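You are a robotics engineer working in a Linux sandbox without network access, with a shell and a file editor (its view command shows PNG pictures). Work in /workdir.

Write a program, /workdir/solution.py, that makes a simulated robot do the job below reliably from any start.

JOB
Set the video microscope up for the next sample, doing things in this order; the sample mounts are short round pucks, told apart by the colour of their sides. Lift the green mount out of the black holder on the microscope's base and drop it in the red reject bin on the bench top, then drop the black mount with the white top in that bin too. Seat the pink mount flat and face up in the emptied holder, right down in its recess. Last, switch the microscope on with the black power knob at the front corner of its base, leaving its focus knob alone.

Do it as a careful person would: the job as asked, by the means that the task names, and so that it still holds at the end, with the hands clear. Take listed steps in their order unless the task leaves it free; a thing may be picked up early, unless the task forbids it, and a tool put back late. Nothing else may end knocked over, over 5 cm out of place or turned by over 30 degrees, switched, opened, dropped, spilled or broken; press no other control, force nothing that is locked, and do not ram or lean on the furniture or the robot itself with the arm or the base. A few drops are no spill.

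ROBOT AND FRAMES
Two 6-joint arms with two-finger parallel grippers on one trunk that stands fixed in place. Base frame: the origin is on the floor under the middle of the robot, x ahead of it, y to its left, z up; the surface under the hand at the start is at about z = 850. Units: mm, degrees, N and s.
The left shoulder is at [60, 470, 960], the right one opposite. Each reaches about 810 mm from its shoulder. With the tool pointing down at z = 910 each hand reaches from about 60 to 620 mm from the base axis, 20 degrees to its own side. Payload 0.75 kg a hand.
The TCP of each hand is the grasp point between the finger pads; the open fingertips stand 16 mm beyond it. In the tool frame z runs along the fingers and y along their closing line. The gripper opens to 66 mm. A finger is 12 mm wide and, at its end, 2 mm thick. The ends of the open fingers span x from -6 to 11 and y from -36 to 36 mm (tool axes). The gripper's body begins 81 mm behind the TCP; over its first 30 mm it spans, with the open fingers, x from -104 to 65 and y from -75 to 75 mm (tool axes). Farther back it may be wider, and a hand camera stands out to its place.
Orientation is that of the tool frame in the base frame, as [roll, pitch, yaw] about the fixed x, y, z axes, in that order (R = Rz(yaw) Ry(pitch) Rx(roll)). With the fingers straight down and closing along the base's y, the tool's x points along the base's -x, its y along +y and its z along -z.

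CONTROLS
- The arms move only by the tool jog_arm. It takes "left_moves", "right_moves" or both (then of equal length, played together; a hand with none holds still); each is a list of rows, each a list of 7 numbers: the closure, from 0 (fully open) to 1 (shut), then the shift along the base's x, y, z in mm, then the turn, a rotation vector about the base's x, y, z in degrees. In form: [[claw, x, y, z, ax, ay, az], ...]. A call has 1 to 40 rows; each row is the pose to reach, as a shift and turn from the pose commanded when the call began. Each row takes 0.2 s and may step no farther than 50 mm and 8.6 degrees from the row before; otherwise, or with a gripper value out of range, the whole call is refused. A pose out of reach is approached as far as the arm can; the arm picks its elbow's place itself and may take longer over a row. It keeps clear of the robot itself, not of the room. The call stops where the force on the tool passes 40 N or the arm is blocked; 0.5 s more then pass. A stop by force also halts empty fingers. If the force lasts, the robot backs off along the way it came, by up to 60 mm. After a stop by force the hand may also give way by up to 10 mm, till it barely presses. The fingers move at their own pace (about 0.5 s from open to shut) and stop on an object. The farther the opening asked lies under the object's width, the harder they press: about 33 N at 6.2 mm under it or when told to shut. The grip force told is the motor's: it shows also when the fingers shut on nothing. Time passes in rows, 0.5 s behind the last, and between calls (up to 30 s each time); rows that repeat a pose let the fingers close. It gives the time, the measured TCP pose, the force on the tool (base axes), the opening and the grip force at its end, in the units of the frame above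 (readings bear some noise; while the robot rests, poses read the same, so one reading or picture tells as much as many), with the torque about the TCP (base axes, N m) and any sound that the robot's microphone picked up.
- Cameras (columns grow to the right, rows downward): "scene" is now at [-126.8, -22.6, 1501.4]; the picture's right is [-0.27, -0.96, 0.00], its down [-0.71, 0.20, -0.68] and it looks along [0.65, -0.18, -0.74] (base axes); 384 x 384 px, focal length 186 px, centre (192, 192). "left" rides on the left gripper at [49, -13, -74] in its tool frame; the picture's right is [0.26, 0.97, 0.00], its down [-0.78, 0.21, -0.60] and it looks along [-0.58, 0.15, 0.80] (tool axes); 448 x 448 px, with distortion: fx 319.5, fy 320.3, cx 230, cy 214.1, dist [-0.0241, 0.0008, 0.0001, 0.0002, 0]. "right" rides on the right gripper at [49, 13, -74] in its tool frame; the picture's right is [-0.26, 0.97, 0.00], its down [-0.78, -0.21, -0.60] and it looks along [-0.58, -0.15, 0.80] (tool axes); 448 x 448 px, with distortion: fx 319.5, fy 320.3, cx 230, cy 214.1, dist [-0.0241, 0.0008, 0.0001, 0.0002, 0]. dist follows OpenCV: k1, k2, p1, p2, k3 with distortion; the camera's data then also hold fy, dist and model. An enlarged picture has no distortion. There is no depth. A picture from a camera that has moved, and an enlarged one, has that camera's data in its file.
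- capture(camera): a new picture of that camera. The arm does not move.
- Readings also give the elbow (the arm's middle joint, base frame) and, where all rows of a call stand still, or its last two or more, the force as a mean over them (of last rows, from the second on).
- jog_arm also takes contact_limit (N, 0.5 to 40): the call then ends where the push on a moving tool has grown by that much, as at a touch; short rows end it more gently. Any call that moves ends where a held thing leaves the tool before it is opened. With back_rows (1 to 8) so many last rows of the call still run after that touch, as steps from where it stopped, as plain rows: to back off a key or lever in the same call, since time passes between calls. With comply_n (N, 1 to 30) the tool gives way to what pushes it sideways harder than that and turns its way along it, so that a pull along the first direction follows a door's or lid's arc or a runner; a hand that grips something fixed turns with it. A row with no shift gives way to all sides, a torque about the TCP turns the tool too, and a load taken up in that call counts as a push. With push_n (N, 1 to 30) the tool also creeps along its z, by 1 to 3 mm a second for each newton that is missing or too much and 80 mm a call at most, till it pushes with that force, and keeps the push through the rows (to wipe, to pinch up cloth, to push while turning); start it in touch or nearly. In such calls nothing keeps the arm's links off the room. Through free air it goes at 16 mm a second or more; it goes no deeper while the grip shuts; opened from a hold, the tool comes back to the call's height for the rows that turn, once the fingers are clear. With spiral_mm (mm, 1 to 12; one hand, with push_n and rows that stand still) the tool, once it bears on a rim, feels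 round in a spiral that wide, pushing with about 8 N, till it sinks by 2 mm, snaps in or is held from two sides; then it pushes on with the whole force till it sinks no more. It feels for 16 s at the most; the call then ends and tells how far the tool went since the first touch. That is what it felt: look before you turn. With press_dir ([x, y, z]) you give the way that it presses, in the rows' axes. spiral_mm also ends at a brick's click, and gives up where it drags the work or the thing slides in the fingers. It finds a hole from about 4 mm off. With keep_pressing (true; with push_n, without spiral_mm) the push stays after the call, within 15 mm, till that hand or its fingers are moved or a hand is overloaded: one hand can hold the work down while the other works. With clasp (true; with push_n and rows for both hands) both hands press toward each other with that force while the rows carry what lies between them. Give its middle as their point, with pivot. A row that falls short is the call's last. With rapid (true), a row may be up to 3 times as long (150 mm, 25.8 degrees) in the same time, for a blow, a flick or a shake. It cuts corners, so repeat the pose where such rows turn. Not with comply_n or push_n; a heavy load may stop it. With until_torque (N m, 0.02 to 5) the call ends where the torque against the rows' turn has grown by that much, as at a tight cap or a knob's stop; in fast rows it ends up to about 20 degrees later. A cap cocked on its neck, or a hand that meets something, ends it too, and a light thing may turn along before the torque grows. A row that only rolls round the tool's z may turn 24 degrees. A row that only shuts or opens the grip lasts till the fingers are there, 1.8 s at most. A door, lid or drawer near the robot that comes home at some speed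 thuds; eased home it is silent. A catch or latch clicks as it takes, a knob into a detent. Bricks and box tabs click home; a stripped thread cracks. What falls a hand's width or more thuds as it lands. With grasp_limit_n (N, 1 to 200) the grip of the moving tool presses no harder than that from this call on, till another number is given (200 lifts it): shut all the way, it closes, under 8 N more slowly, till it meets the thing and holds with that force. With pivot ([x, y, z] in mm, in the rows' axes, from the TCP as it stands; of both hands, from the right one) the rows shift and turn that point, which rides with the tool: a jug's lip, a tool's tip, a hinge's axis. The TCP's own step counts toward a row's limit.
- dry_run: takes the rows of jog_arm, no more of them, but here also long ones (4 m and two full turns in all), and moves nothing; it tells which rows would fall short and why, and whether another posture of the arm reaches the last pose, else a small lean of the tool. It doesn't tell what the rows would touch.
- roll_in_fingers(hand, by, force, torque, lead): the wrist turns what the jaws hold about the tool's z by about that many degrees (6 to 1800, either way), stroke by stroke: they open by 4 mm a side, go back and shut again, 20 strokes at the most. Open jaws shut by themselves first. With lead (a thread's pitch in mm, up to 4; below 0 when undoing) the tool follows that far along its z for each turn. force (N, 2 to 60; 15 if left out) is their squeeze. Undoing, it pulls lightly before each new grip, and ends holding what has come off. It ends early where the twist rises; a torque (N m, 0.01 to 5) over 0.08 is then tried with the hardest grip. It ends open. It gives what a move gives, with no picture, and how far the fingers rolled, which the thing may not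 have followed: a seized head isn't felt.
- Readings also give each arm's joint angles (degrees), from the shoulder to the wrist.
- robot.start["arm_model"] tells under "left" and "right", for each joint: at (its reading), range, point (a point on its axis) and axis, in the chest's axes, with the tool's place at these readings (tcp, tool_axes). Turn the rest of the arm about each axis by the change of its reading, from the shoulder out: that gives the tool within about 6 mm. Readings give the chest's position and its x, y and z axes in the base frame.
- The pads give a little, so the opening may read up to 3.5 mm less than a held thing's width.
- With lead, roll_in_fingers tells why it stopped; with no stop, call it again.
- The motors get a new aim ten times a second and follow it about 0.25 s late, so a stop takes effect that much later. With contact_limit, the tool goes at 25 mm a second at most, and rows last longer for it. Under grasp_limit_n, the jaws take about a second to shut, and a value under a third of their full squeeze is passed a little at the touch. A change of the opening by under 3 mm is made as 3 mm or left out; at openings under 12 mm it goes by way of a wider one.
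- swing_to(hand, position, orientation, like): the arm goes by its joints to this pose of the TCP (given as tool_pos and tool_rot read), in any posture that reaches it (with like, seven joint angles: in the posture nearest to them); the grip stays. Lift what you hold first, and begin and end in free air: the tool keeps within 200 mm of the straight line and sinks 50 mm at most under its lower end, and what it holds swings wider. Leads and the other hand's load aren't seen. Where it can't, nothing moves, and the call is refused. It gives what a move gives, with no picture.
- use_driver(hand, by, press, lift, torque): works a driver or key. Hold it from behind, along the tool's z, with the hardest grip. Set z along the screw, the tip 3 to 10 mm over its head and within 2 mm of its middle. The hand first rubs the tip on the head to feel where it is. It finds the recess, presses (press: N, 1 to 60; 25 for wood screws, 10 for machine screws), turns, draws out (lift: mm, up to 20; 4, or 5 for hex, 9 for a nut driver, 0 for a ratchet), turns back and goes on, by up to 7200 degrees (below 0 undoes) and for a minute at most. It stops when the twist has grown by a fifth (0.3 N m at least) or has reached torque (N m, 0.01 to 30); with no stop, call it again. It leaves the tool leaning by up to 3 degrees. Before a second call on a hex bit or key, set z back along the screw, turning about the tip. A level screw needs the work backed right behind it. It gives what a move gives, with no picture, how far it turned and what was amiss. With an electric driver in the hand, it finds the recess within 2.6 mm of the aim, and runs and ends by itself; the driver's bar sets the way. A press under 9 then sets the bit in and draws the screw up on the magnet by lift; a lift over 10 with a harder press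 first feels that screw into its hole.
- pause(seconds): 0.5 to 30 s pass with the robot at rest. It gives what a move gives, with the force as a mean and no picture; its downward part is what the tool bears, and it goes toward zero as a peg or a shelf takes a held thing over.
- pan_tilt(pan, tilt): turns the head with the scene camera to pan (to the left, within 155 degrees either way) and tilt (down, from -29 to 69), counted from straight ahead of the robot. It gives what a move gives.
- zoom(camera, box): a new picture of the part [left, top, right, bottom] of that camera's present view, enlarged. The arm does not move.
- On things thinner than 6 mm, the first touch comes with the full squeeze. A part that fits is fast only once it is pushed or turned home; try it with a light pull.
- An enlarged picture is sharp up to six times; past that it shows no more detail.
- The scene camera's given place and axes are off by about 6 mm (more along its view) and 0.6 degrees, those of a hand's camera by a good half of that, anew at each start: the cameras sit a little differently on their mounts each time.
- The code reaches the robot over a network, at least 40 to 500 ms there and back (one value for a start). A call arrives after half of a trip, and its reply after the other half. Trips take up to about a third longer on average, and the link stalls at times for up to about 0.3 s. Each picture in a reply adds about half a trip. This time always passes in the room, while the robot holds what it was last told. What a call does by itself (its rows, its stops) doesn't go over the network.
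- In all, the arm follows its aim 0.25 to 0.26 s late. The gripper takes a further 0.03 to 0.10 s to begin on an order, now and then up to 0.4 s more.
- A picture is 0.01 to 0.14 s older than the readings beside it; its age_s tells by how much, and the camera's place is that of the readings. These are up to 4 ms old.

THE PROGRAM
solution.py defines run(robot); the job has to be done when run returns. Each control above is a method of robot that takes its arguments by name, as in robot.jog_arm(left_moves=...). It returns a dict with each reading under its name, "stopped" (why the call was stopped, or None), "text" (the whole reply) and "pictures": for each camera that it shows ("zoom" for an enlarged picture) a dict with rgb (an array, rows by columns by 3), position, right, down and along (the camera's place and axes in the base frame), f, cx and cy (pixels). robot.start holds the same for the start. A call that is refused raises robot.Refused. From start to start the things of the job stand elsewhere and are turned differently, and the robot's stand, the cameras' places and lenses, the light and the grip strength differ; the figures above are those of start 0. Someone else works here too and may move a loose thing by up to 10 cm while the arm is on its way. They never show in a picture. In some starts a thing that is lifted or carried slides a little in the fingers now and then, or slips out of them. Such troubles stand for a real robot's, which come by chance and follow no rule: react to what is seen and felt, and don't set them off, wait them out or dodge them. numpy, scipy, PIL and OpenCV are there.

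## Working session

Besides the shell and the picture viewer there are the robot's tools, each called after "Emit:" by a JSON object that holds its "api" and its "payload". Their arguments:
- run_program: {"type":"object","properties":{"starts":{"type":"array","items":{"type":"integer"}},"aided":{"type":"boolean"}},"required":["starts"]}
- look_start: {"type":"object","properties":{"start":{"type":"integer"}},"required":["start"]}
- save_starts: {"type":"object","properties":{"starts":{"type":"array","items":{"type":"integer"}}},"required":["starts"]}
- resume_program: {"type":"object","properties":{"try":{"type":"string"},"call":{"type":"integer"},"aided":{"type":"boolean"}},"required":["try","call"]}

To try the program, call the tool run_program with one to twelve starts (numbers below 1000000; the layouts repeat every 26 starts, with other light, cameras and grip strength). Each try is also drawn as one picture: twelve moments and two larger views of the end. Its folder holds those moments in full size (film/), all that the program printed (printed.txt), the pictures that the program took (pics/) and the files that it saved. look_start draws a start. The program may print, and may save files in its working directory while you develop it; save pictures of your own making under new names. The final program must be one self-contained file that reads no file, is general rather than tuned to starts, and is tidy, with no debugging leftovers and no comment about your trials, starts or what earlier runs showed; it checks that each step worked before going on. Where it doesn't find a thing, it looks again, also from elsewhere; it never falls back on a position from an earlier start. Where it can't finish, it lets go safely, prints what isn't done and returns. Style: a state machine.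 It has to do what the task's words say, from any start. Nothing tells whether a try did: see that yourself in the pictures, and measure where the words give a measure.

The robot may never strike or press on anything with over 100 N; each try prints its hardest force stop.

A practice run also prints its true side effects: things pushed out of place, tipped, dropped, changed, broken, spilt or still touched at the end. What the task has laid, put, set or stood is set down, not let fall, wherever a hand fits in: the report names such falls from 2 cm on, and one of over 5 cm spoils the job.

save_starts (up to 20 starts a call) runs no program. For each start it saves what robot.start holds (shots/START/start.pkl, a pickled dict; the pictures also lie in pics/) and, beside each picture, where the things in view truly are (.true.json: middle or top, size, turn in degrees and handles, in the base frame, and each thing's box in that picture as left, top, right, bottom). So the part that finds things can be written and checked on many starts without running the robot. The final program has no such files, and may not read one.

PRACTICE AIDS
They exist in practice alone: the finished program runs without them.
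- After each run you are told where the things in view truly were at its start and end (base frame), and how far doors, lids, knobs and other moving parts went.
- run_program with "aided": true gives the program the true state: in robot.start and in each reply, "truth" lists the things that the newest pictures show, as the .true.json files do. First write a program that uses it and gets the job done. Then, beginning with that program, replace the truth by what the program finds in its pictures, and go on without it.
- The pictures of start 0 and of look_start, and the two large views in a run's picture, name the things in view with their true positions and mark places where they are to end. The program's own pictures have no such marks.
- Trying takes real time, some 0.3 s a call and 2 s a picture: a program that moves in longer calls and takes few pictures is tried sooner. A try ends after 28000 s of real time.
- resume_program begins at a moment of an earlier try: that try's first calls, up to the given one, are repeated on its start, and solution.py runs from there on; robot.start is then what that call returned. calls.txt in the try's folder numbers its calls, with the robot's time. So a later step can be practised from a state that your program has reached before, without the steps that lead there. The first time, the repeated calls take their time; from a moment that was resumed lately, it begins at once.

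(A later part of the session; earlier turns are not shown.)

Emit:
{"api": "run_program", "payload": {"starts": [2013,2039,2002,2004,2006,2008,2010,2012,2014,2016,2018,2020]}}

```text
start 2013: the program ran to its end; ended at 511 s after 259 calls; force stops 0; side effects: none; picture: runs/028_start2013/film.png
truly, at the start (base frame, mm): rough mount middle [740.0, 230.0, 904.0], turned 0.0 degrees; rough mount middle [522.0, 179.0, 863.0], turned -83.0 degrees; polished mount middle [477.0, -68.0, 863.0], turned -111.0 degrees; video microscope stage top [740.0, 230.0, 891.0], turned -90.0 degrees; video microscope power switch middle [640.0, 300.0, 896.0], turned to 0.0 degrees (shut 0.0, open 90.0); polished mount middle [530.0, 400.0, 863.0], turned 0.0 degrees
truly, at the end (base frame, mm): polished mount middle [739.0, 230.0, 904.0], turned -80.0 degrees; video microscope stage top [740.0, 230.0, 891.0], turned -90.0 degrees; video microscope power switch middle [640.0, 300.0, 896.0], turned to 90.0 degrees (shut 0.0, open 90.0); polished mount middle [530.0, 400.0, 863.0], turned 0.0 degrees
truly, parts that move: video microscope power switch turns from 0 (shut) to 90 (open) degrees: 0 at the start, 0 to 90 on the way, 90 at the end; polisher speed dial turns from 0 (shut) to 120 (open) degrees: 0 at the start, 0 to 0 on the way, 0 at the end; video microscope capture button slides from 0 (shut) to 5 (open) mm: -0 at the start, -0 to -0 on the way, -0 at the end; video microscope focus dial turns from 0 (shut) to 120 (open) degrees: 0 at the start, 0 to 0 on the way, 0 at the end; micrograph bench left drawer slides from 0 (shut) to 340 (open) mm: 0 at the start, 0 to 0 on the way, 0 at the end; housing dryer heat dial turns from 0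 (shut) to 120 (open) degrees: 0 at the start, 0 to 0 on the way, 0 at the end; housing dryer lid turns from 0 (shut) to 85 (open) degrees: -0 at the start, -0 to -0 on the way, -0 at the end; polisher wheel turns from 0 (shut) to 360 (open) degrees: 0 at the start, 0 to 0 on the way, 0 at the end
PICK: the green mount is no longer there
The job is done.

start 2039: the program ran to its end; ended at 438 s after 232 calls; force stops 0; side effects: none; picture: runs/028_start2039/film.png
truly, at the start (base frame, mm): rough mount middle [740.0, 230.0, 904.0], turned 0.0 degrees; rough mount middle [522.0, 179.0, 863.0], turned -83.0 degrees; polished mount middle [477.0, -68.0, 863.0], turned -111.0 degrees; video microscope stage top [740.0, 230.0, 891.0], turned -90.0 degrees; video microscope power switch middle [640.0, 300.0, 896.0], turned to 0.0 degrees (shut 0.0, open 90.0); polished mount middle [530.0, 400.0, 863.0], turned 0.0 degrees; housing dryer heat dial middle [620.0, -265.0, 951.0], turned to 0.0 degrees (shut 0.0, open 120.0); video microscope capture button middle [640.0, 60.0, 892.0], slid to -0.0 (shut 0.0, open 5.0)
truly, at the end (base frame, mm): polished mount middle [739.0, 228.0, 904.0], turned -81.0 degrees; video microscope stage top [740.0, 230.0, 891.0], turned -90.0 degrees; video microscope power switch middle [640.0, 300.0, 896.0], turned to 90.0 degrees (shut 0.0, open 90.0); polished mount middle [530.0, 400.0, 863.0], turned 0.0 degrees
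truly, parts that move: video microscope power switch turns from 0 (shut) to 90 (open) degrees: 0 at the start, 0 to 90 on the way, 90 at the end; housing dryer heat dial turns from 0 (shut) to 120 (open) degrees: 0 at the start, 0 to 0 on the way, 0 at the end; video microscope capture button slides from 0 (shut) to 5 (open) mm: -0 at the start, -0 to -0 on the way, -0 at the end; polisher speed dial turns from 0 (shut) to 120 (open) degrees: 0 at the start, 0 to 0 on the way, 0 at the end; video microscope focus dial turns from 0 (shut) to 120 (open) degrees: 0 at the start, 0 to 0 on the way, 0 at the end; micrograph bench left drawer slides from 0 (shut) to 340 (open) mm: 0 at the start, 0 to 0 on the way, 0 at the end; housing dryer lid turns from 0 (shut) to 85 (open) degrees: -0 at the start, -0 to -0 on the way, -0 at the end; polisher wheel turns from 0 (shut) to 360 (open) degrees: 0 at the start, 0 to 0 on the way, 0 at the end
The job is done.

start 2002: the program ran to its end; ended at 320 s after 170 calls; force stops 0; side effects: none; picture: runs/028_start2002/film.png
truly, at the start (base frame, mm): rough mount middle [590.0, -20.0, 904.0], turned 0.0 degrees; micrograph bench reject bin top [409.0, -351.0, 853.0], turned 175.0 degrees; rough mount middle [310.0, -61.0, 863.0], turned 145.0 degrees; polished mount middle [361.0, -188.0, 863.0], turned -54.0 degrees; video microscope stage top [590.0, -20.0, 891.0], turned -90.0 degrees; video microscope power switch middle [490.0, 50.0, 896.0], turned to 0.0 degrees (shut 0.0, open 90.0); polisher speed dial middle [455.0, 305.0, 951.0], turned to 0.0 degrees (shut 0.0, open 120.0); polisher wheel middle [620.0, 430.0, 949.0], turned to 0.0 degrees (shut 0.0, open 360.0); reject bin middle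 [410.0, -341.0, 900.0], turned 175.0 degrees; video microscope capture button middle [490.0, -190.0, 892.0], slid to -0.0 (shut 0.0, open 5.0); housing dryer heat dial middle [470.0, -515.0, 951.0], turned to 0.0 degrees (shut 0.0, open 120.0); video microscope focus dial middle [590.0, -140.0, 896.0], turned to 0.0 degrees (shut 0.0, open 120.0); micrograph bench left drawer middle [451.0, 340.0, 741.0], slid to 0.0 (shut 0.0, open 340.0); polished mount middle [380.0, 150.0, 863.0], turned 0.0 degrees
truly, at the end (base frame, mm): rough mount middle [415.0, -344.0, 866.0], turned -45.0 degrees; micrograph bench reject bin top [409.0, -351.0, 853.0], turned 175.0 degrees; polished mount middle [589.0, -23.0, 904.0], turned 72.0 degrees; video microscope stage top [590.0, -20.0, 891.0], turned -90.0 degrees; video microscope power switch middle [490.0, 50.0, 896.0], turned to 90.0 degrees (shut 0.0, open 90.0); housing dryer heat dial middle [470.0, -515.0, 951.0], turned to 0.0 degrees (shut 0.0, open 120.0); housing dryer lid middle [590.0, -650.0, 991.0], turned to -0.0 degrees (shut 0.0, open 85.0); polisher speed dial middle [455.0, 305.0, 951.0], turned to 0.0 degrees (shut 0.0, open 120.0); reject bin middle [410.0, -341.0, 900.0], turned 175.0 degrees; polisher wheel middle [620.0, 430.0, 949.0], turned to 0.0 degrees (shut 0.0, open 360.0)
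truly, parts that move: video microscope power switch turns from 0 (shut) to 90 (open) degrees: 0 at the start, 0 to 90 on the way, 90 at the end; polisher speed dial turns from 0 (shut) to 120 (open) degrees: 0 at the start, 0 to 0 on the way, 0 at the end; polisher wheel turns from 0 (shut) to 360 (open) degrees: 0 at the start, 0 to 0 on the way, 0 at the end; video microscope capture button slides from 0 (shut) to 5 (open) mm: -0 at the start, -0 to -0 on the way, -0 at the end; housing dryer heat dial turns from 0 (shut) to 120 (open) degrees: 0 at the start, 0 to 0 on the way, 0 at the end; video microscope focus dial turns from 0 (shut) to 120 (open) degrees: 0 at the start, 0 to 0 on the way, 0 at the end; micrograph bench left drawer slides from 0 (shut) to 340 (open) mm: 0 at the start, 0 to 0 on the way, 0 at the end; housing dryer lid turns from 0 (shut) to 85 (open) degrees: -0 at the start, -0 to -0 on the way, -0 at the end
SEAT: no clear way for the right arm
The job is done.

start 2004: the program ran to its end; ended at 296 s after 187 calls; force stops 0; side effects: none; picture: runs/028_start2004/film.png
truly, at the start (base frame, mm): rough mount middle [590.0, 280.0, 904.0], turned 0.0 degrees; rough mount middle [332.0, 90.0, 863.0], turned -38.0 degrees; polished mount middle [412.0, 64.0, 863.0], turned -106.0 degrees; video microscope stage top [590.0, 280.0, 891.0], turned -90.0 degrees; video microscope power switch middle [490.0, 350.0, 896.0], turned to 0.0 degrees (shut 0.0, open 90.0); polished mount middle [380.0, 450.0, 863.0], turned 0.0 degrees; housing dryer lid middle [590.0, -350.0, 991.0], turned to -0.0 degrees (shut 0.0, open 85.0); housing dryer heat dial middle [470.0, -215.0, 951.0], turned to 0.0 degrees (shut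 0.0, open 120.0); video microscope focus dial middle [590.0, 160.0, 896.0], turned to 0.0 degrees (shut 0.0, open 120.0)
truly, at the end (base frame, mm): rough mount middle [574.0, -70.0, 866.0], turned -84.0 degrees; polished mount middle [589.0, 279.0, 904.0], turned 148.0 degrees; video microscope stage top [590.0, 280.0, 891.0], turned -90.0 degrees; video microscope power switch middle [490.0, 350.0, 896.0], turned to 90.0 degrees (shut 0.0, open 90.0); polisher speed dial middle [455.0, 605.0, 951.0], turned to 0.0 degrees (shut 0.0, open 120.0); polished mount middle [380.0, 450.0, 863.0], turned 0.0 degrees; housing dryer lid middle [590.0, -350.0, 991.0], turned to -0.0 degrees (shut 0.0, open 85.0); polisher wheel middle [620.0, 730.0, 949.0], turned to 0.0 degrees (shut 0.0, open 360.0); housing dryer heat dial middle [470.0, -215.0, 951.0], turned to 0.0 degrees (shut 0.0, open 120.0)
truly, parts that move: video microscope power switch turns from 0 (shut) to 90 (open) degrees: 0 at the start, 0 to 90 on the way, 90 at the end; housing dryer lid turns from 0 (shut) to 85 (open) degrees: -0 at the start, -0 to -0 on the way, -0 at the end; housing dryer heat dial turns from 0 (shut) to 120 (open) degrees: 0 at the start, 0 to 0 on the way, 0 at the end; video microscope focus dial turns from 0 (shut) to 120 (open) degrees: 0 at the start, 0 to 0 on the way, 0 at the end; polisher wheel turns from 0 (shut) to 360 (open) degrees: 0 at the start, 0 to 0 on the way, 0 at the end; polisher speed dial turns from 0 (shut) to 120 (open) degrees: 0 at the start, 0 to 0 on the way, 0 at the end; video microscope capture button slides from 0 (shut) to 5 (open) mm: -0 at the start, -0 to -0 on the way, -0 at the end; micrograph bench left drawer slides from 0 (shut)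 to 340 (open) mm: 0 at the start, 0 to 0 on the way, 0 at the end
The job is done.

start 2006: the program ran to its end; ended at 277 s after 164 calls; force stops 0; side effects: none; picture: runs/028_start2006/film.png
truly, at the start (base frame, mm): rough mount middle [590.0, -20.0, 904.0], turned 0.0 degrees; micrograph bench reject bin top [516.0, -346.0, 853.0], turned -108.0 degrees; rough mount middle [296.0, -115.0, 863.0], turned 104.0 degrees; polished mount middle [315.0, -188.0, 863.0], turned 119.0 degrees; video microscope stage top [590.0, -20.0, 891.0], turned -90.0 degrees; video microscope power switch middle [490.0, 50.0, 896.0], turned to 0.0 degrees (shut 0.0, open 90.0); polished mount middle [380.0, 150.0, 863.0], turned 0.0 degrees; video microscope capture button middle [490.0, -190.0, 892.0], slid to -0.0 (shut 0.0, open 5.0); polisher speed dial middle [455.0, 305.0, 951.0], turned to 0.0 degrees (shut 0.0, open 120.0); reject bin middle [507.0, -343.0, 900.0], turned -108.0 degrees; video microscope focus dial middle [590.0, -140.0, 896.0], turned to 0.0 degrees (shut 0.0, open 120.0); housing dryer heat dial middle [470.0, -515.0, 951.0], turned to 0.0 degrees (shut 0.0, open 120.0)
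truly, at the end (base frame, mm): rough mount middle [499.0, -371.0, 866.0], turned 52.0 degrees; micrograph bench reject bin top [516.0, -346.0, 853.0], turned -108.0 degrees; rough mount middle [473.0, -329.0, 866.0], turned 102.0 degrees; polished mount middle [587.0, -19.0, 904.0], turned 173.0 degrees; video microscope stage top [590.0, -20.0, 891.0], turned -90.0 degrees; video microscope power switch middle [490.0, 50.0, 896.0], turned to 90.0 degrees (shut 0.0, open 90.0); housing dryer heat dial middle [470.0, -515.0, 951.0], turned to 0.0 degrees (shut 0.0, open 120.0); housing dryer lid middle [590.0, -650.0, 991.0], turned to -0.0 degrees (shut 0.0, open 85.0); polisher speed dial middle [455.0, 305.0, 951.0], turned to 0.0 degrees (shut 0.0, open 120.0); polisher wheel middle [620.0, 430.0, 949.0], turned to 0.0 degrees (shut 0.0, open 360.0); reject bin middle [507.0, -343.0, 900.0], turned -108.0 degrees
truly, parts that move: video microscope power switch turns from 0 (shut) to 90 (open) degrees: 0 at the start, 0 to 90 on the way, 90 at the end; video microscope capture button slides from 0 (shut) to 5 (open) mm: -0 at the start, -0 to -0 on the way, -0 at the end; polisher speed dial turns from 0 (shut) to 120 (open) degrees: 0 at the start, 0 to 0 on the way, 0 at the end; video microscope focus dial turns from 0 (shut) to 120 (open) degrees: 0 at the start, 0 to 0 on the way, 0 at the end; housing dryer heat dial turns from 0 (shut) to 120 (open) degrees: 0 at the start, 0 to 0 on the way, 0 at the end; polisher wheel turns from 0 (shut) to 360 (open) degrees: 0 at the start, 0 to 0 on the way, 0 at the end; housing dryer lid turns from 0 (shut) to 85 (open) degrees: -0 at the start, -0 to -0 on the way, -0 at the end; micrograph bench left drawer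 slides from 0 (shut) to 340 (open) mm: 0 at the start, 0 to 0 on the way, 0 at the end
The job is done.

start 2008: the program ran to its end; ended at 368 s after 199 calls; force stops 0; side effects: none; picture: runs/028_start2008/film.png
truly, at the start (base frame, mm): rough mount middle [590.0, 180.0, 904.0], turned 0.0 degrees; rough mount middle [403.0, 80.0, 863.0], turned 93.0 degrees; polished mount middle [383.0, -42.0, 863.0], turned -176.0 degrees; video microscope stage top [590.0, 180.0, 891.0], turned -90.0 degrees; video microscope power switch middle [490.0, 250.0, 896.0], turned to 0.0 degrees (shut 0.0, open 90.0); housing dryer heat dial middle [470.0, -315.0, 951.0], turned to 0.0 degrees (shut 0.0, open 120.0); polished mount middle [380.0, 350.0, 863.0], turned 0.0 degrees; housing dryer lid middle [590.0, -450.0, 991.0], turned to -0.0 degrees (shut 0.0, open 85.0); polisher speed dial middle [455.0, 505.0, 951.0], turned to 0.0 degrees (shut 0.0, open 120.0); video microscope focus dial middle [590.0, 60.0, 896.0], turned to 0.0 degrees (shut 0.0, open 120.0); reject bin middle [480.0, -180.0, 900.0], turned 90.0 degrees
truly, at the end (base frame, mm): rough mount middle [473.0, -171.0, 866.0], turned 107.0 degrees; micrograph bench reject bin top [470.0, -180.0, 853.0], turned 90.0 degrees; polished mount middle [588.0, 181.0, 904.0], turned 116.0 degrees; video microscope stage top [590.0, 180.0, 891.0], turned -90.0 degrees; video microscope power switch middle [490.0, 250.0, 896.0], turned to 90.0 degrees (shut 0.0, open 90.0); polisher speed dial middle [455.0, 505.0, 951.0], turned to 0.0 degrees (shut 0.0, open 120.0); housing dryer lid middle [590.0, -450.0, 991.0], turned to -0.0 degrees (shut 0.0, open 85.0); housing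 dryer heat dial middle [470.0, -315.0, 951.0], turned to 0.0 degrees (shut 0.0, open 120.0); polished mount middle [380.0, 350.0, 863.0], turned 0.0 degrees; polisher wheel middle [620.0, 630.0, 949.0], turned to 0.0 degrees (shut 0.0, open 360.0)
truly, parts that move: video microscope power switch turns from 0 (shut) to 90 (open) degrees: 0 at the start, 0 to 90 on the way, 90 at the end; housing dryer heat dial turns from 0 (shut) to 120 (open) degrees: 0 at the start, 0 to 0 on the way, 0 at the end; housing dryer lid turns from 0 (shut) to 85 (open) degrees: -0 at the start, -0 to -0 on the way, -0 at the end; polisher speed dial turns from 0 (shut) to 120 (open) degrees: 0 at the start, 0 to 0 on the way, 0 at the end; video microscope focus dial turns from 0 (shut) to 120 (open) degrees: 0 at the start, 0 to 0 on the way, 0 at the end; polisher wheel turns from 0 (shut) to 360 (open) degrees: 0 at the start, 0 to 0 on the way, 0 at the end; video microscope capture button slides from 0 (shut) to 5 (open) mm: -0 at the start, -0 to -0 on the way, -0 at the end; micrograph bench left drawer slides from 0 (shut) to 340 (open) mm: 0 at the start, 0 to 0 on the way, 0 at the end
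The job is done.

start 2010: the program ran to its end; ended at 328 s after 192 calls; force stops 0; side effects: none; picture: runs/028_start2010/film.png
truly, at the start (base frame, mm): rough mount middle [640.0, 130.0, 904.0], turned 0.0 degrees; micrograph bench reject bin top [520.0, -230.0, 853.0], turned 90.0 degrees; rough mount middle [407.0, -58.0, 863.0], turned -176.0 degrees; polished mount middle [390.0, -136.0, 863.0], turned -11.0 degrees; video microscope stage top [640.0, 130.0, 891.0], turned -90.0 degrees; video microscope power switch middle [540.0, 200.0, 896.0], turned to 0.0 degrees (shut 0.0, open 90.0); polished mount middle [430.0, 300.0, 863.0], turned 0.0 degrees; video microscope capture button middle [540.0, -40.0, 892.0], slid to -0.0 (shut 0.0, open 5.0); reject bin middle [530.0, -230.0, 900.0], turned 90.0 degrees; polisher speed dial middle [505.0, 455.0, 951.0], turned to 0.0 degrees (shut 0.0, open 120.0); housing dryer heat dial middle [520.0, -365.0, 951.0], turned to 0.0 degrees (shut 0.0, open 120.0); video microscope focus dial middle [640.0, 10.0, 896.0], turned to 0.0 degrees (shut 0.0, open 120.0)
truly, at the end (base frame, mm): rough mount middle [568.0, -219.0, 866.0], turned 149.0 degrees; polished mount middle [639.0, 132.0, 904.0], turned -41.0 degrees; video microscope stage top [640.0, 130.0, 891.0], turned -90.0 degrees; video microscope power switch middle [540.0, 200.0, 896.0], turned to 90.0 degrees (shut 0.0, open 90.0); polisher speed dial middle [505.0, 455.0, 951.0], turned to 0.0 degrees (shut 0.0, open 120.0); housing dryer heat dial middle [520.0, -365.0, 951.0], turned to 0.0 degrees (shut 0.0, open 120.0); housing dryer lid middle [640.0, -500.0, 991.0], turned to -0.0 degrees (shut 0.0, open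 85.0); polished mount middle [430.0, 300.0, 863.0], turned 0.0 degrees; polisher wheel middle [670.0, 580.0, 949.0], turned to 0.0 degrees (shut 0.0, open 360.0)
truly, parts that move: video microscope power switch turns from 0 (shut) to 90 (open) degrees: 0 at the start, 0 to 90 on the way, 90 at the end; video microscope capture button slides from 0 (shut) to 5 (open) mm: -0 at the start, -0 to -0 on the way, -0 at the end; polisher speed dial turns from 0 (shut) to 120 (open) degrees: 0 at the start, 0 to 0 on the way, 0 at the end; housing dryer heat dial turns from 0 (shut) to 120 (open) degrees: 0 at the start, 0 to 0 on the way, 0 at the end; video microscope focus dial turns from 0 (shut) to 120 (open) degrees: 0 at the start, 0 to 0 on the way, 0 at the end; polisher wheel turns from 0 (shut) to 360 (open) degrees: 0 at the start, 0 to 0 on the way, 0 at the end; housing dryer lid turns from 0 (shut) to 85 (open) degrees: -0 at the start, -0 to -0 on the way, -0 at the end; micrograph bench left drawer slides from 0 (shut) to 340 (open) mm: 0 at the start, 0 to 0 on the way, 0 at the end
The job is done.

start 2012: the program ran to its end; ended at 372 s after 223 calls; force stops 0; side effects: none; picture: runs/028_start2012/film.png
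truly, at the start (base frame, mm): rough mount middle [690.0, 180.0, 904.0], turned 0.0 degrees; micrograph bench reject bin top [638.0, -152.0, 853.0], turned 109.0 degrees; rough mount middle [431.0, 122.0, 863.0], turned -64.0 degrees; polished mount middle [501.0, 11.0, 863.0], turned 171.0 degrees; video microscope stage top [690.0, 180.0, 891.0], turned -90.0 degrees; video microscope power switch middle [590.0, 250.0, 896.0], turned to 0.0 degrees (shut 0.0, open 90.0); polished mount middle [480.0, 350.0, 863.0], turned 0.0 degrees; video microscope capture button middle [590.0, 10.0, 892.0], slid to -0.0 (shut 0.0, open 5.0); housing dryer heat dial middle [570.0, -315.0, 951.0], turned to 0.0 degrees (shut 0.0, open 120.0); reject bin middle [647.0, -149.0, 900.0], turned 109.0 degrees
truly, at the end (base frame, mm): rough mount middle [579.0, 177.0, 904.0], turned 175.0 degrees; rough mount middle [431.0, 122.0, 863.0], turned -64.0 degrees; polished mount middle [501.0, 11.0, 863.0], turned 171.0 degrees; video microscope stage top [690.0, 180.0, 891.0], turned -90.0 degrees; video microscope power switch middle [590.0, 250.0, 896.0], turned to 0.0 degrees (shut 0.0, open 90.0); polisher speed dial middle [555.0, 505.0, 951.0], turned to 0.0 degrees (shut 0.0, open 120.0); polished mount middle [480.0, 350.0, 863.0], turned 0.0 degrees; housing dryer heat dial middle [570.0, -315.0, 951.0], turned to 0.0 degrees (shut 0.0, open 120.0); housing dryer lid middle [690.0, -450.0, 991.0], turned to -0.0 degrees (shut 0.0, open 85.0)
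truly, parts that move: video microscope power switch turns from 0 (shut) to 90 (open) degrees: 0 at the start, 0 to 0 on the way, 0 at the end; video microscope capture button slides from 0 (shut) to 5 (open) mm: -0 at the start, -0 to -0 on the way, -0 at the end; housing dryer heat dial turns from 0 (shut) to 120 (open) degrees: 0 at the start, 0 to 0 on the way, 0 at the end; polisher speed dial turns from 0 (shut) to 120 (open) degrees: 0 at the start, 0 to 0 on the way, 0 at the end; video microscope focus dial turns from 0 (shut) to 120 (open) degrees: 0 at the start, 0 to 0 on the way, 0 at the end; micrograph bench left drawer slides from 0 (shut) to 340 (open) mm: 0 at the start, 0 to 0 on the way, 0 at the end; housing dryer lid turns from 0 (shut) to 85 (open) degrees: -0 at the start, -0 to -0 on the way, -0 at the end; polisher wheel turns from 0 (shut) to 360 (open) degrees: 0 at the start, 0 to 0 on the way, 0 at the end
PICK: the green mount slipped out of the fingers
PICK: the green mount is no longer there
PICK: the green mount is no longer there
PICK: the green mount is no longer there
PICK: the green mount is no longer there
PICK: the green mount is no longer there
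PICK: the green mount is no longer there
PICK: the green mount is no longer there
Not done: the green mount is not in the reject bin; the black mount is not in the reject bin; the pink mount is not seated in the holder; the microscope is not switched on.

start 2014: the program ran to its end; ended at 313 s after 200 calls; force stops 0; side effects: none; picture: runs/028_start2014/film.png
truly, at the start (base frame, mm): rough mount middle [690.0, 180.0, 904.0], turned 0.0 degrees; rough mount middle [415.0, 165.0, 863.0], turned -141.0 degrees; polished mount middle [483.0, -42.0, 863.0], turned 23.0 degrees; video microscope stage top [690.0, 180.0, 891.0], turned -90.0 degrees; video microscope power switch middle [590.0, 250.0, 896.0], turned to 0.0 degrees (shut 0.0, open 90.0); polished mount middle [480.0, 350.0, 863.0], turned 0.0 degrees; reject bin middle [580.0, -180.0, 900.0], turned 90.0 degrees; video microscope capture button middle [590.0, 10.0, 892.0], slid to -0.0 (shut 0.0, open 5.0); housing dryer heat dial middle [570.0, -315.0, 951.0], turned to 0.0 degrees (shut 0.0, open 120.0); polisher speed dial middle [555.0, 505.0, 951.0], turned to 0.0 degrees (shut 0.0, open 120.0)
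truly, at the end (base frame, mm): rough mount middle [575.0, -182.0, 872.0], turned -80.0 degrees; polished mount middle [688.0, 180.0, 904.0], turned 38.0 degrees; video microscope stage top [690.0, 180.0, 891.0], turned -90.0 degrees; video microscope power switch middle [590.0, 250.0, 896.0], turned to 89.6 degrees (shut 0.0, open 90.0); polisher speed dial middle [555.0, 505.0, 951.0], turned to 0.0 degrees (shut 0.0, open 120.0); polished mount middle [480.0, 350.0, 863.0], turned 0.0 degrees; housing dryer heat dial middle [570.0, -315.0, 951.0], turned to 0.0 degrees (shut 0.0, open 120.0)
truly, parts that move: video microscope power switch turns from 0 (shut) to 90 (open) degrees: 0 at the start, 0 to 90 on the way, 89.6 at the end; video microscope capture button slides from 0 (shut) to 5 (open) mm: -0 at the start, -0 to -0 on the way, -0 at the end; housing dryer heat dial turns from 0 (shut) to 120 (open) degrees: 0 at the start, 0 to 0 on the way, 0 at the end; polisher speed dial turns from 0 (shut) to 120 (open) degrees: 0 at the start, 0 to 0 on the way, 0 at the end; video microscope focus dial turns from 0 (shut) to 120 (open) degrees: 0 at the start, 0 to 0 on the way, 0 at the end; micrograph bench left drawer slides from 0 (shut) to 340 (open) mm: 0 at the start, 0 to 0 on the way, 0 at the end; polisher wheel turns from 0 (shut) to 360 (open) degrees: 0 at the start, 0 to 0 on the way, 0 at the end; housing dryer lid turns from 0 (shut) to 85 (open) degrees: -0 at the start, -0 to -0 on the way, -0 at the end
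The job is done.

start 2016: the program ran to its end; ended at 341 s after 203 calls; force stops 0; side effects: none; picture: runs/028_start2016/film.png
truly, at the start (base frame, mm): rough mount middle [640.0, 130.0, 904.0], turned 0.0 degrees; micrograph bench reject bin top [514.0, -205.0, 853.0], turned 87.0 degrees; rough mount middle [403.0, -2.0, 863.0], turned -133.0 degrees; polished mount middle [448.0, -89.0, 863.0], turned -155.0 degrees; video microscope stage top [640.0, 130.0, 891.0], turned -90.0 degrees; video microscope capture button middle [540.0, -40.0, 892.0], slid to -0.0 (shut 0.0, open 5.0); reject bin middle [524.0, -206.0, 900.0], turned 87.0 degrees; polisher speed dial middle [505.0, 455.0, 951.0], turned to 0.0 degrees (shut 0.0, open 120.0); video microscope focus dial middle [640.0, 10.0, 896.0], turned to 0.0 degrees (shut 0.0, open 120.0)
truly, at the end (base frame, mm): rough mount middle [536.0, -221.0, 872.0], turned -32.0 degrees; polished mount middle [638.0, 131.0, 904.0], turned 176.0 degrees; video microscope stage top [640.0, 130.0, 891.0], turned -90.0 degrees; video microscope power switch middle [540.0, 200.0, 896.0], turned to 90.0 degrees (shut 0.0, open 90.0); polisher speed dial middle [505.0, 455.0, 951.0], turned to 0.0 degrees (shut 0.0, open 120.0); housing dryer heat dial middle [520.0, -365.0, 951.0], turned to 0.0 degrees (shut 0.0, open 120.0); housing dryer lid middle [640.0, -500.0, 991.0], turned to -0.0 degrees (shut 0.0, open 85.0); polished mount middle [430.0, 300.0, 863.0], turned 0.0 degrees; polisher wheel middle [670.0, 580.0, 949.0], turned to 0.0 degrees (shut 0.0, open 360.0)
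truly, parts that move: video microscope capture button slides from 0 (shut) to 5 (open) mm: -0 at the start, -0 to -0 on the way, -0 at the end; polisher speed dial turns from 0 (shut) to 120 (open) degrees: 0 at the start, 0 to 0 on the way, 0 at the end; video microscope focus dial turns from 0 (shut) to 120 (open) degrees: 0 at the start, 0 to 0 on the way, 0 at the end; polisher wheel turns from 0 (shut) to 360 (open) degrees: 0 at the start, 0 to 0 on the way, 0 at the end; housing dryer lid turns from 0 (shut) to 85 (open) degrees: -0 at the start, -0 to -0 on the way, -0 at the end; housing dryer heat dial turns from 0 (shut) to 120 (open) degrees: 0 at the start, 0 to 0 on the way, 0 at the end; video microscope power switch turns from 0 (shut) to 90 (open) degrees: 0 at the start, 0 to 90 on the way, 90 at the end; micrograph bench left drawer slides from 0 (shut) to 340 (open) mm: 0 at the start, 0 to 0 on the way, 0 at the end
The job is done.

start 2018: the program ran to its end; ended at 626 s after 397 calls; force stops 0; side effects: none; picture: runs/028_start2018/film.png
truly, at the start (base frame, mm): rough mount middle [590.0, 30.0, 904.0], turned 0.0 degrees; micrograph bench reject bin top [470.0, -330.0, 853.0], turned 90.0 degrees; rough mount middle [414.0, -24.0, 863.0], turned 103.0 degrees; polished mount middle [333.0, -223.0, 863.0], turned 143.0 degrees; video microscope stage top [590.0, 30.0, 891.0], turned -90.0 degrees; video microscope power switch middle [490.0, 100.0, 896.0], turned to 0.0 degrees (shut 0.0, open 90.0); polished mount middle [380.0, 200.0, 863.0], turned 0.0 degrees; video microscope capture button middle [490.0, -140.0, 892.0], slid to -0.0 (shut 0.0, open 5.0); polisher speed dial middle [455.0, 355.0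, 951.0], turned to 0.0 degrees (shut 0.0, open 120.0); reject bin middle [480.0, -330.0, 900.0], turned 90.0 degrees; video microscope focus dial middle [590.0, -90.0, 896.0], turned to 0.0 degrees (shut 0.0, open 120.0); housing dryer heat dial middle [470.0, -465.0, 951.0], turned to 0.0 degrees (shut 0.0, open 120.0)
truly, at the end (base frame, mm): micrograph bench reject bin top [470.0, -330.0, 853.0], turned 90.0 degrees; rough mount middle [484.0, -331.0, 872.0], turned 87.0 degrees; polished mount middle [589.0, 32.0, 904.0], turned 143.0 degrees; video microscope stage top [590.0, 30.0, 891.0], turned -90.0 degrees; video microscope power switch middle [490.0, 100.0, 896.0], turned to 90.0 degrees (shut 0.0, open 90.0); housing dryer heat dial middle [470.0, -465.0, 951.0], turned to 0.0 degrees (shut 0.0, open 120.0); polisher speed dial middle [455.0, 355.0, 951.0], turned to 0.0 degrees (shut 0.0, open 120.0); housing dryer lid middle [590.0, -600.0, 991.0], turned to -0.0 degrees (shut 0.0, open 85.0); polisher wheel middle [620.0, 480.0, 949.0], turned to 0.0 degrees (shut 0.0, open 360.0); reject bin middle [480.0, -330.0, 900.0], turned 90.0 degrees
truly, parts that move: video microscope power switch turns from 0 (shut) to 90 (open) degrees: 0 at the start, 0 to 90 on the way, 90 at the end; video microscope capture button slides from 0 (shut) to 5 (open) mm: -0 at the start, -0 to -0 on the way, -0 at the end; polisher speed dial turns from 0 (shut) to 120 (open) degrees: 0 at the start, 0 to 0 on the way, 0 at the end; video microscope focus dial turns from 0 (shut) to 120 (open) degrees: 0 at the start, 0 to 0 on the way, 0 at the end; housing dryer heat dial turns from 0 (shut) to 120 (open) degrees: 0 at the start, 0 to 0 on the way, 0 at the end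; polisher wheel turns from 0 (shut) to 360 (open) degrees: 0 at the start, 0 to 0 on the way, 0 at the end; housing dryer lid turns from 0 (shut) to 85 (open) degrees: -0 at the start, -0 to -0 on the way, -0 at the end; micrograph bench left drawer slides from 0 (shut) to 340 (open) mm: 0 at the start, 0 to 0 on the way, 0 at the end
PICK: the black mount slipped out of the fingers
PICK: the pink mount slipped out of the fingers
PICK: the pink mount is no longer there
SEAT: the pink mount slipped out of the fingers
SEAT: the pink mount slipped out of the fingers
The job is done.

start 2020: the program ran to its end; ended at 257 s after 159 calls; force stops 0; side effects: none; picture: runs/028_start2020/film.png
truly, at the start (base frame, mm): rough mount middle [590.0, -20.0, 904.0], turned 0.0 degrees; micrograph bench reject bin top [504.0, -345.0, 853.0], turned 106.0 degrees; rough mount middle [371.0, -208.0, 863.0], turned -160.0 degrees; polished mount middle [307.0, -261.0, 863.0], turned 49.0 degrees; video microscope stage top [590.0, -20.0, 891.0], turned -90.0 degrees; video microscope power switch middle [490.0, 50.0, 896.0], turned to 0.0 degrees (shut 0.0, open 90.0); polisher speed dial middle [455.0, 305.0, 951.0], turned to 0.0 degrees (shut 0.0, open 120.0); polisher wheel middle [620.0, 430.0, 949.0], turned to 0.0 degrees (shut 0.0, open 360.0); video microscope capture button middle [490.0, -190.0, 892.0], slid to -0.0 (shut 0.0, open 5.0); reject bin middle [514.0, -342.0, 900.0], turned 106.0 degrees; housing dryer heat dial middle [470.0, -515.0, 951.0], turned to 0.0 degrees (shut 0.0, open 120.0); video microscope focus dial middle [590.0, -140.0, 896.0], turned to 0.0 degrees (shut 0.0, open 120.0); micrograph bench left drawer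 middle [451.0, 340.0, 741.0], slid to 0.0 (shut 0.0, open 340.0); polished mount middle [380.0, 150.0, 863.0], turned 0.0 degrees
truly, at the end (base frame, mm): rough mount middle [502.0, -344.0, 872.0], turned -72.0 degrees; rough mount middle [458.0, -358.0, 866.0], turned 175.0 degrees; polished mount middle [588.0, -19.0, 904.0], turned 124.0 degrees; video microscope stage top [590.0, -20.0, 891.0], turned -90.0 degrees; video microscope power switch middle [490.0, 50.0, 896.0], turned to 90.0 degrees (shut 0.0, open 90.0); housing dryer heat dial middle [470.0, -515.0, 951.0], turned to 0.0 degrees (shut 0.0, open 120.0); housing dryer lid middle [590.0, -650.0, 991.0], turned to -0.0 degrees (shut 0.0, open 85.0); polisher speed dial middle [455.0, 305.0, 951.0], turned to 0.0 degrees (shut 0.0, open 120.0); reject bin middle [514.0, -342.0, 900.0], turned 106.0 degrees; polisher wheel middle [620.0, 430.0, 949.0], turned to 0.0 degrees (shut 0.0, open 360.0)
truly, parts that move: video microscope power switch turns from 0 (shut) to 90 (open) degrees: 0 at the start, 0 to 90 on the way, 90 at the end; polisher speed dial turns from 0 (shut) to 120 (open) degrees: 0 at the start, 0 to 0 on the way, 0 at the end; polisher wheel turns from 0 (shut) to 360 (open) degrees: 0 at the start, 0 to 0 on the way, 0 at the end; video microscope capture button slides from 0 (shut) to 5 (open) mm: -0 at the start, -0 to -0 on the way, -0 at the end; housing dryer heat dial turns from 0 (shut) to 120 (open) degrees: 0 at the start, 0 to 0 on the way, 0 at the end; video microscope focus dial turns from 0 (shut) to 120 (open) degrees: 0 at the start, 0 to 0 on the way, 0 at the end; micrograph bench left drawer slides from 0 (shut) to 340 (open) mm: 0 at the start, 0 to 0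 on the way, 0 at the end; housing dryer lid turns from 0 (shut) to 85 (open) degrees: -0 at the start, -0 to -0 on the way, -0 at the end
The job is done.
```

```bash
cd /workdir/dev; grep -v snap ../runs/028_start2012/log.txt | sed -n '28,125p' | cut -c1-200
```

```text
   57 == PLAN call 34 step 0 real 124
   57 == PICK call 35 step 0 real 134
   57    route left bench c18.8 az6 t60 58.0 [672.2 170.6 915.7]
   67   open l 58.0 -> 58.1
   72   mv l 553mm -> [594.7 161.6 955.7] az6 t59 err [ 0.  -0.7 -5. ] dq [-0.01, 0.54, -0.38, 0.94, 0.06, -0.29] F [-13, 13, 2] w58.1
   73   look#39 l anch True corr [-0.2 -0.3  2.  -0.   0.1  0.1] 
   73    bin#40 [ 631.7 -156.1  850. ] 19
   73    mount#40 green green [677.2 170.8 904.1] z1.000
   76   mv l 60mm -> [647.3 167.6 929.5] az6 t60 err [ 0.2  0.1 -1.3] dq [-0.1, 0.02, 0.12, 0.13, -0.35, -0.12] F [-16, 12, 2] w58.1
   77   look#43 l anch True corr [ 0.2  0.1  0.3 -0.1 -0.2  0.1] 
   77    mount#43 green green [678.3 171.2 904.2] z1.000
   79   mv l 31mm -> [675.  171.  915.9] az6 t60 err [0.6 0.3 0. ] dq [0.02, 0.16, -0.19, -0.37, 0.2, 0.37] F [-20, 12, 2] w58.1
   80   look#46 l anch True corr [ 0.7 -0.2  0.2 -0.  -0.1 -0. ] 
   80    mount#46 green green [677.7 171.1 904.2] z1.000
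   82   open l 0 -> 35.8
   84   mv l 7mm -> [675.5 172.5 922.1] az7 t60 err [-0.7  2.5 -7.9] dq [-0.02, 0.64, -0.06, 0.16, 0.68, 0.19] F [-2, 2, -9] w35.8
   85   mv l 10mm -> [676.1 169.6 931.1] az6 t60 err [-0.1 -0.4  1.1] dq [-0.07, -0.2, 0.05, 0.55, -0.28, -0.37] F [4, -4, -7] w35.8
   87   STOP jog_arm stopped in row 8 (left hand): the held thing left the tool; the commanded pose is now the measured one
   87   mv l 86mm -> [603.4 160.7 976.5] az6 t61 err [ 4.9 -0.8  1.9] dq [-0.39, 0.43, -0.98, 0.19, -0.66, -0.26] F [2, -1, 1] w0.0
   87 PRINT PICK: the green mount slipped out of the fingers
   87 == RECOVER call 50 step 0 real 197
   90   open l 48 -> 47.8
   93   open r 66.0 -> 66.0
   93 == LOOK call 54 step 0 real 210
   98   mv l 547mm -> [ 290.8  560.1 1181.5] az20 t0 err [0.8 0.1 1.5] dq [-0.01, 0.1, -0.41, 0.09, 0.08, -0.17] F [-5, -4, -8] w47.8
   98    bin#56 [ 631.6 -156.1  850. ] 19
   98    bin#59 [ 631.6 -156.1  850. ] 19
   98    scan scope [677.4 170.9 850. ] ['black [418.8 116.2 863. ] z1.000', 'pink [487.3   5.1 863. ] z1.000', 'blue [469.9 342.6 863. ] z1.000', 'green [566.9 169.1 903.8] z-0.000']
   98 == PLAN call 59 step 0 real 228
   98 == PICK call 60 step 0 real 236
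   98    route left bench c17.7 az-96 t45 58.0 [567.6 175.5 909.9]
  106   open l 58.0 -> 57.8
  111   mv l 479mm -> [574.7 240.4 968.3] az-96 t45 err [ 0.7  1.5 -5.2] dq [-0.06, 0.29, 0.26, -0.4, -0.31, -0.2] F [-26, 3, -3] w57.8
  112   look#64 l anch True corr [-0.5  0.7  1.1 -0.3 -0.2  0.3] 
  112    bin#65 [ 631.6 -156.1  850. ] 19
  112    mount#65 black black [418.7 118.6 862.8] z1.000
  112    mount#65 pink pink [486.6   6.4 862.9] z1.000
  112    mount#65 green green [565.9 169.4 903.8] z0.000
  117   mv l 58mm -> [566.9 197.5 932. ] az-94 t45 err [-0.7  0.5  0.9] dq [-0.04, -0.03, -0.15, -0.08, 0.39, 0.05] F [3, 1, 5] w57.8
  118   look#68 l anch True corr [-0.1  0.5 -1.7 -0.1 -0.4  0. ] 
  118    mount#68 green green [566.2 170.9 903.8] z0.000
  121   mv l 29mm -> [567.8 177.7 909.1] az-93 t45 err [ 1.2  0.4 -0.6] dq [-0.01, -0.08, 0.24, -0.05, -0.55, -0.01] F [-23, 6, 1] w57.8
  122   look#71 l anch True corr [ 0.8  0.4 -0.7 -0.3  0.2  0.2] 
  122    mount#71 green None
  122 PRINT PICK: the green mount is no longer there
  122 == RECOVER call 71 step 0 real 284
  126   open l 57.8 -> 57.8
  128   mv l 50mm -> [570.8 213.6 943.5] az-93 t45 err [ 0.4  0.2 -0. ] dq [-0.03, 0.25, -0.48, -0.09, 0.35, 0.24] F [5, -1, -6] w57.8
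  130   open r 66.0 -> 66.0
  130 == LOOK call 76 step 0 real 302
  135   mv l 505mm -> [ 290.6  559.3 1182.8] az20 t1 err [ 0.6 -0.7  2.8] dq [0.14, -0.07, -0.52, 0.07, 0.07, 0.08] F [-6, -4, -9] w57.8
  135    bin#78 [ 631.6 -156.1  850. ] 19
  135    bin#81 [ 631.5 -156.1  850. ] 19
  135    scan scope [677.4 170.9 850. ] ['black [418.7 118.6 862.8] z1.000', 'pink [486.6   6.4 862.9] z1.000', 'blue [469.9 342.6 863. ] z1.000', 'green [567.  169.1 903.8] z-0.000']
  135 == PLAN call 81 step 0 real 322
  135 == PICK call 82 step 0 real 331
  135    route left bench c18.1 az-96 t45 58.0 [567.6 175.6 909.9]
  143   open l 58.0 -> 57.8
  148   mv l 478mm -> [574.6 239.8 970.3] az-96 t45 err [ 0.5  1.  -3.2] dq [-0.11, 0.27, 0.12, 0.04, -0.1, -0.0] F [-27, 2, -4] w57.8
  150   look#86 l anch True corr [ 0.3 -2.1  0.3  0.1 -0.  -0.4] 
  150    bin#87 [ 631.7 -156.1  850. ] 19
  150    mount#87 black black [422.2 123.2 862.7] z1.000
  150    mount#87 pink pink [487.7  10.7 862.9] z1.000
  150    mount#87 green green [567.1 170.3 903.5] z0.000
  154   mv l 59mm -> [567.1 198.1 928.1] az-94 t45 err [-2.   0.1 -2.7] dq [0.06, -0.19, 0.79, -0.08, -0.26, -0.22] F [7, 0, 5] w57.8
  155   mv l 7mm -> [570.5 197.  934.6] az-94 t45 err [ 1.4 -0.9  3.8] dq [0.09, -0.06, -0.66, -0.18, 0.11, 0.18] F [-25, 3, -3] w57.8
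  156   mv l 5mm -> [569.6 199.6 930.7] az-94 t45 err [ 0.5  1.6 -0. ] dq [-0.15, 0.06, -0.18, -0.16, 0.21, -0.18] F [4, -1, 4] w57.8
  157   look#92 l anch True corr [-1.   0.9 -0.2  0.2 -0.1  0.3] 
  157    mount#92 green green [566.3 170.7 903.5] z0.000
  160   mv l 33mm -> [563.8 176.7 908.6] az-94 t45 err [-2.9 -0.5 -1. ] dq [0.16, -0.16, 0.38, -0.23, 0.26, -0.25] F [2, 0, 5] w57.8
  162   mv l 4mm -> [567.8 176.7 908.5] az-93 t45 err [ 1.2 -0.5 -1.1] dq [0.0, 0.13, 0.02, 0.17, -0.4, -0.21] F [-8, 2, 2] w57.8
  163   look#96 l anch True corr [ 0.8  1.  -0.2 -0.3 -0.1 -0.1] 
  163    mount#96 green None
  163 PRINT PICK: the green mount is no longer there
  163 == RECOVER call 96 step 0 real 387
  166   open l 57.8 -> 57.8
  168   mv l 53mm -> [572.3 214.1 946.6] az-93 t45 err [1.4 0.7 3.1] dq [-0.1, -0.23, -0.13, 0.05, -0.14, -0.06] F [11, -2, -6] w57.8
  171   open r 66.0 -> 66.0
  171 == LOOK call 101 step 0 real 402
  176   mv l 505mm -> [ 289.   558.9 1182.8] az20 t0 err [-1.  -1.1  2.8] dq [0.0, -0.21, -0.39, 0.2, 0.33, -0.22] F [-8, -6, -12] w57.8
  176    bin#103 [ 631.7 -156.1  850. ] 19
  176    bin#106 [ 631.4 -156.1  850. ] 19
  176    scan scope [677.4 170.9 850. ] ['black [422.2 123.2 862.7] z1.000', 'pink [487.7  10.7 862.9] z1.000', 'blue [469.9 342.6 863. ] z1.000', 'green [566.9 169.1 903.8] z-0.000']
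  176 == PLAN call 106 step 0 real 421
  176 == PICK call 107 step 0 real 428
  176    route left bench c18.1 az-96 t45 58.0 [567.6 175.6 909.9]
  183   open l 58.0 -> 57.8
  189   mv l 478mm -> [574.6 239.6 971.5] az-95 t45 err [ 0.7  0.7 -2. ] dq [-0.07, 0.34, -0.26, -0.03, 0.12, 0.48] F [-27, 3, -3] w57.8
  190   look#111 l anch True corr [ 0.3 -1.9  0.2  0.1  0.1 -0.3] 
  190    bin#112 [ 631.7 -156.1  850. ] 19
  190    mount#112 black black [422.4 123.4 862.6] z1.000
  190    mount#112 pink pink [487.9  10.9 862.8] z1.000
  190    mount#112 green green [567.1 170.5 903.5] z0.000
  194   mv l 57mm -> [567.7 198.8 930.7] az-95 t45 err [-1.5  0.7 -0.1] dq [0.05, -0.15, 0.11, -0.41, 0.3, -0.58] F [5, 1, 5] w57.8
  195   look#115 l anch True corr [-0.6  0.5 -0.3  0.2 -0.1  0.4] 
  195    mount#115 green green [566.3 171.1 903.5] z0.000
  199   mv l 33mm -> [566.6 177.9 905.9] az-93 t45 err [-0.1  0.3 -3.6] dq [-0.05, 0.45, -0.14, 0.07, 0.13, 0.16] F [-9, 3, 4] w57.8
  200   mv l 6mm -> [567.6 176.1 912. ] az-93 t45 err [ 0.9 -1.5  2.5] dq [0.1, 0.1, -0.62, 0.03, 0.21, 1.14] F [-1, 1, -7] w57.8
```

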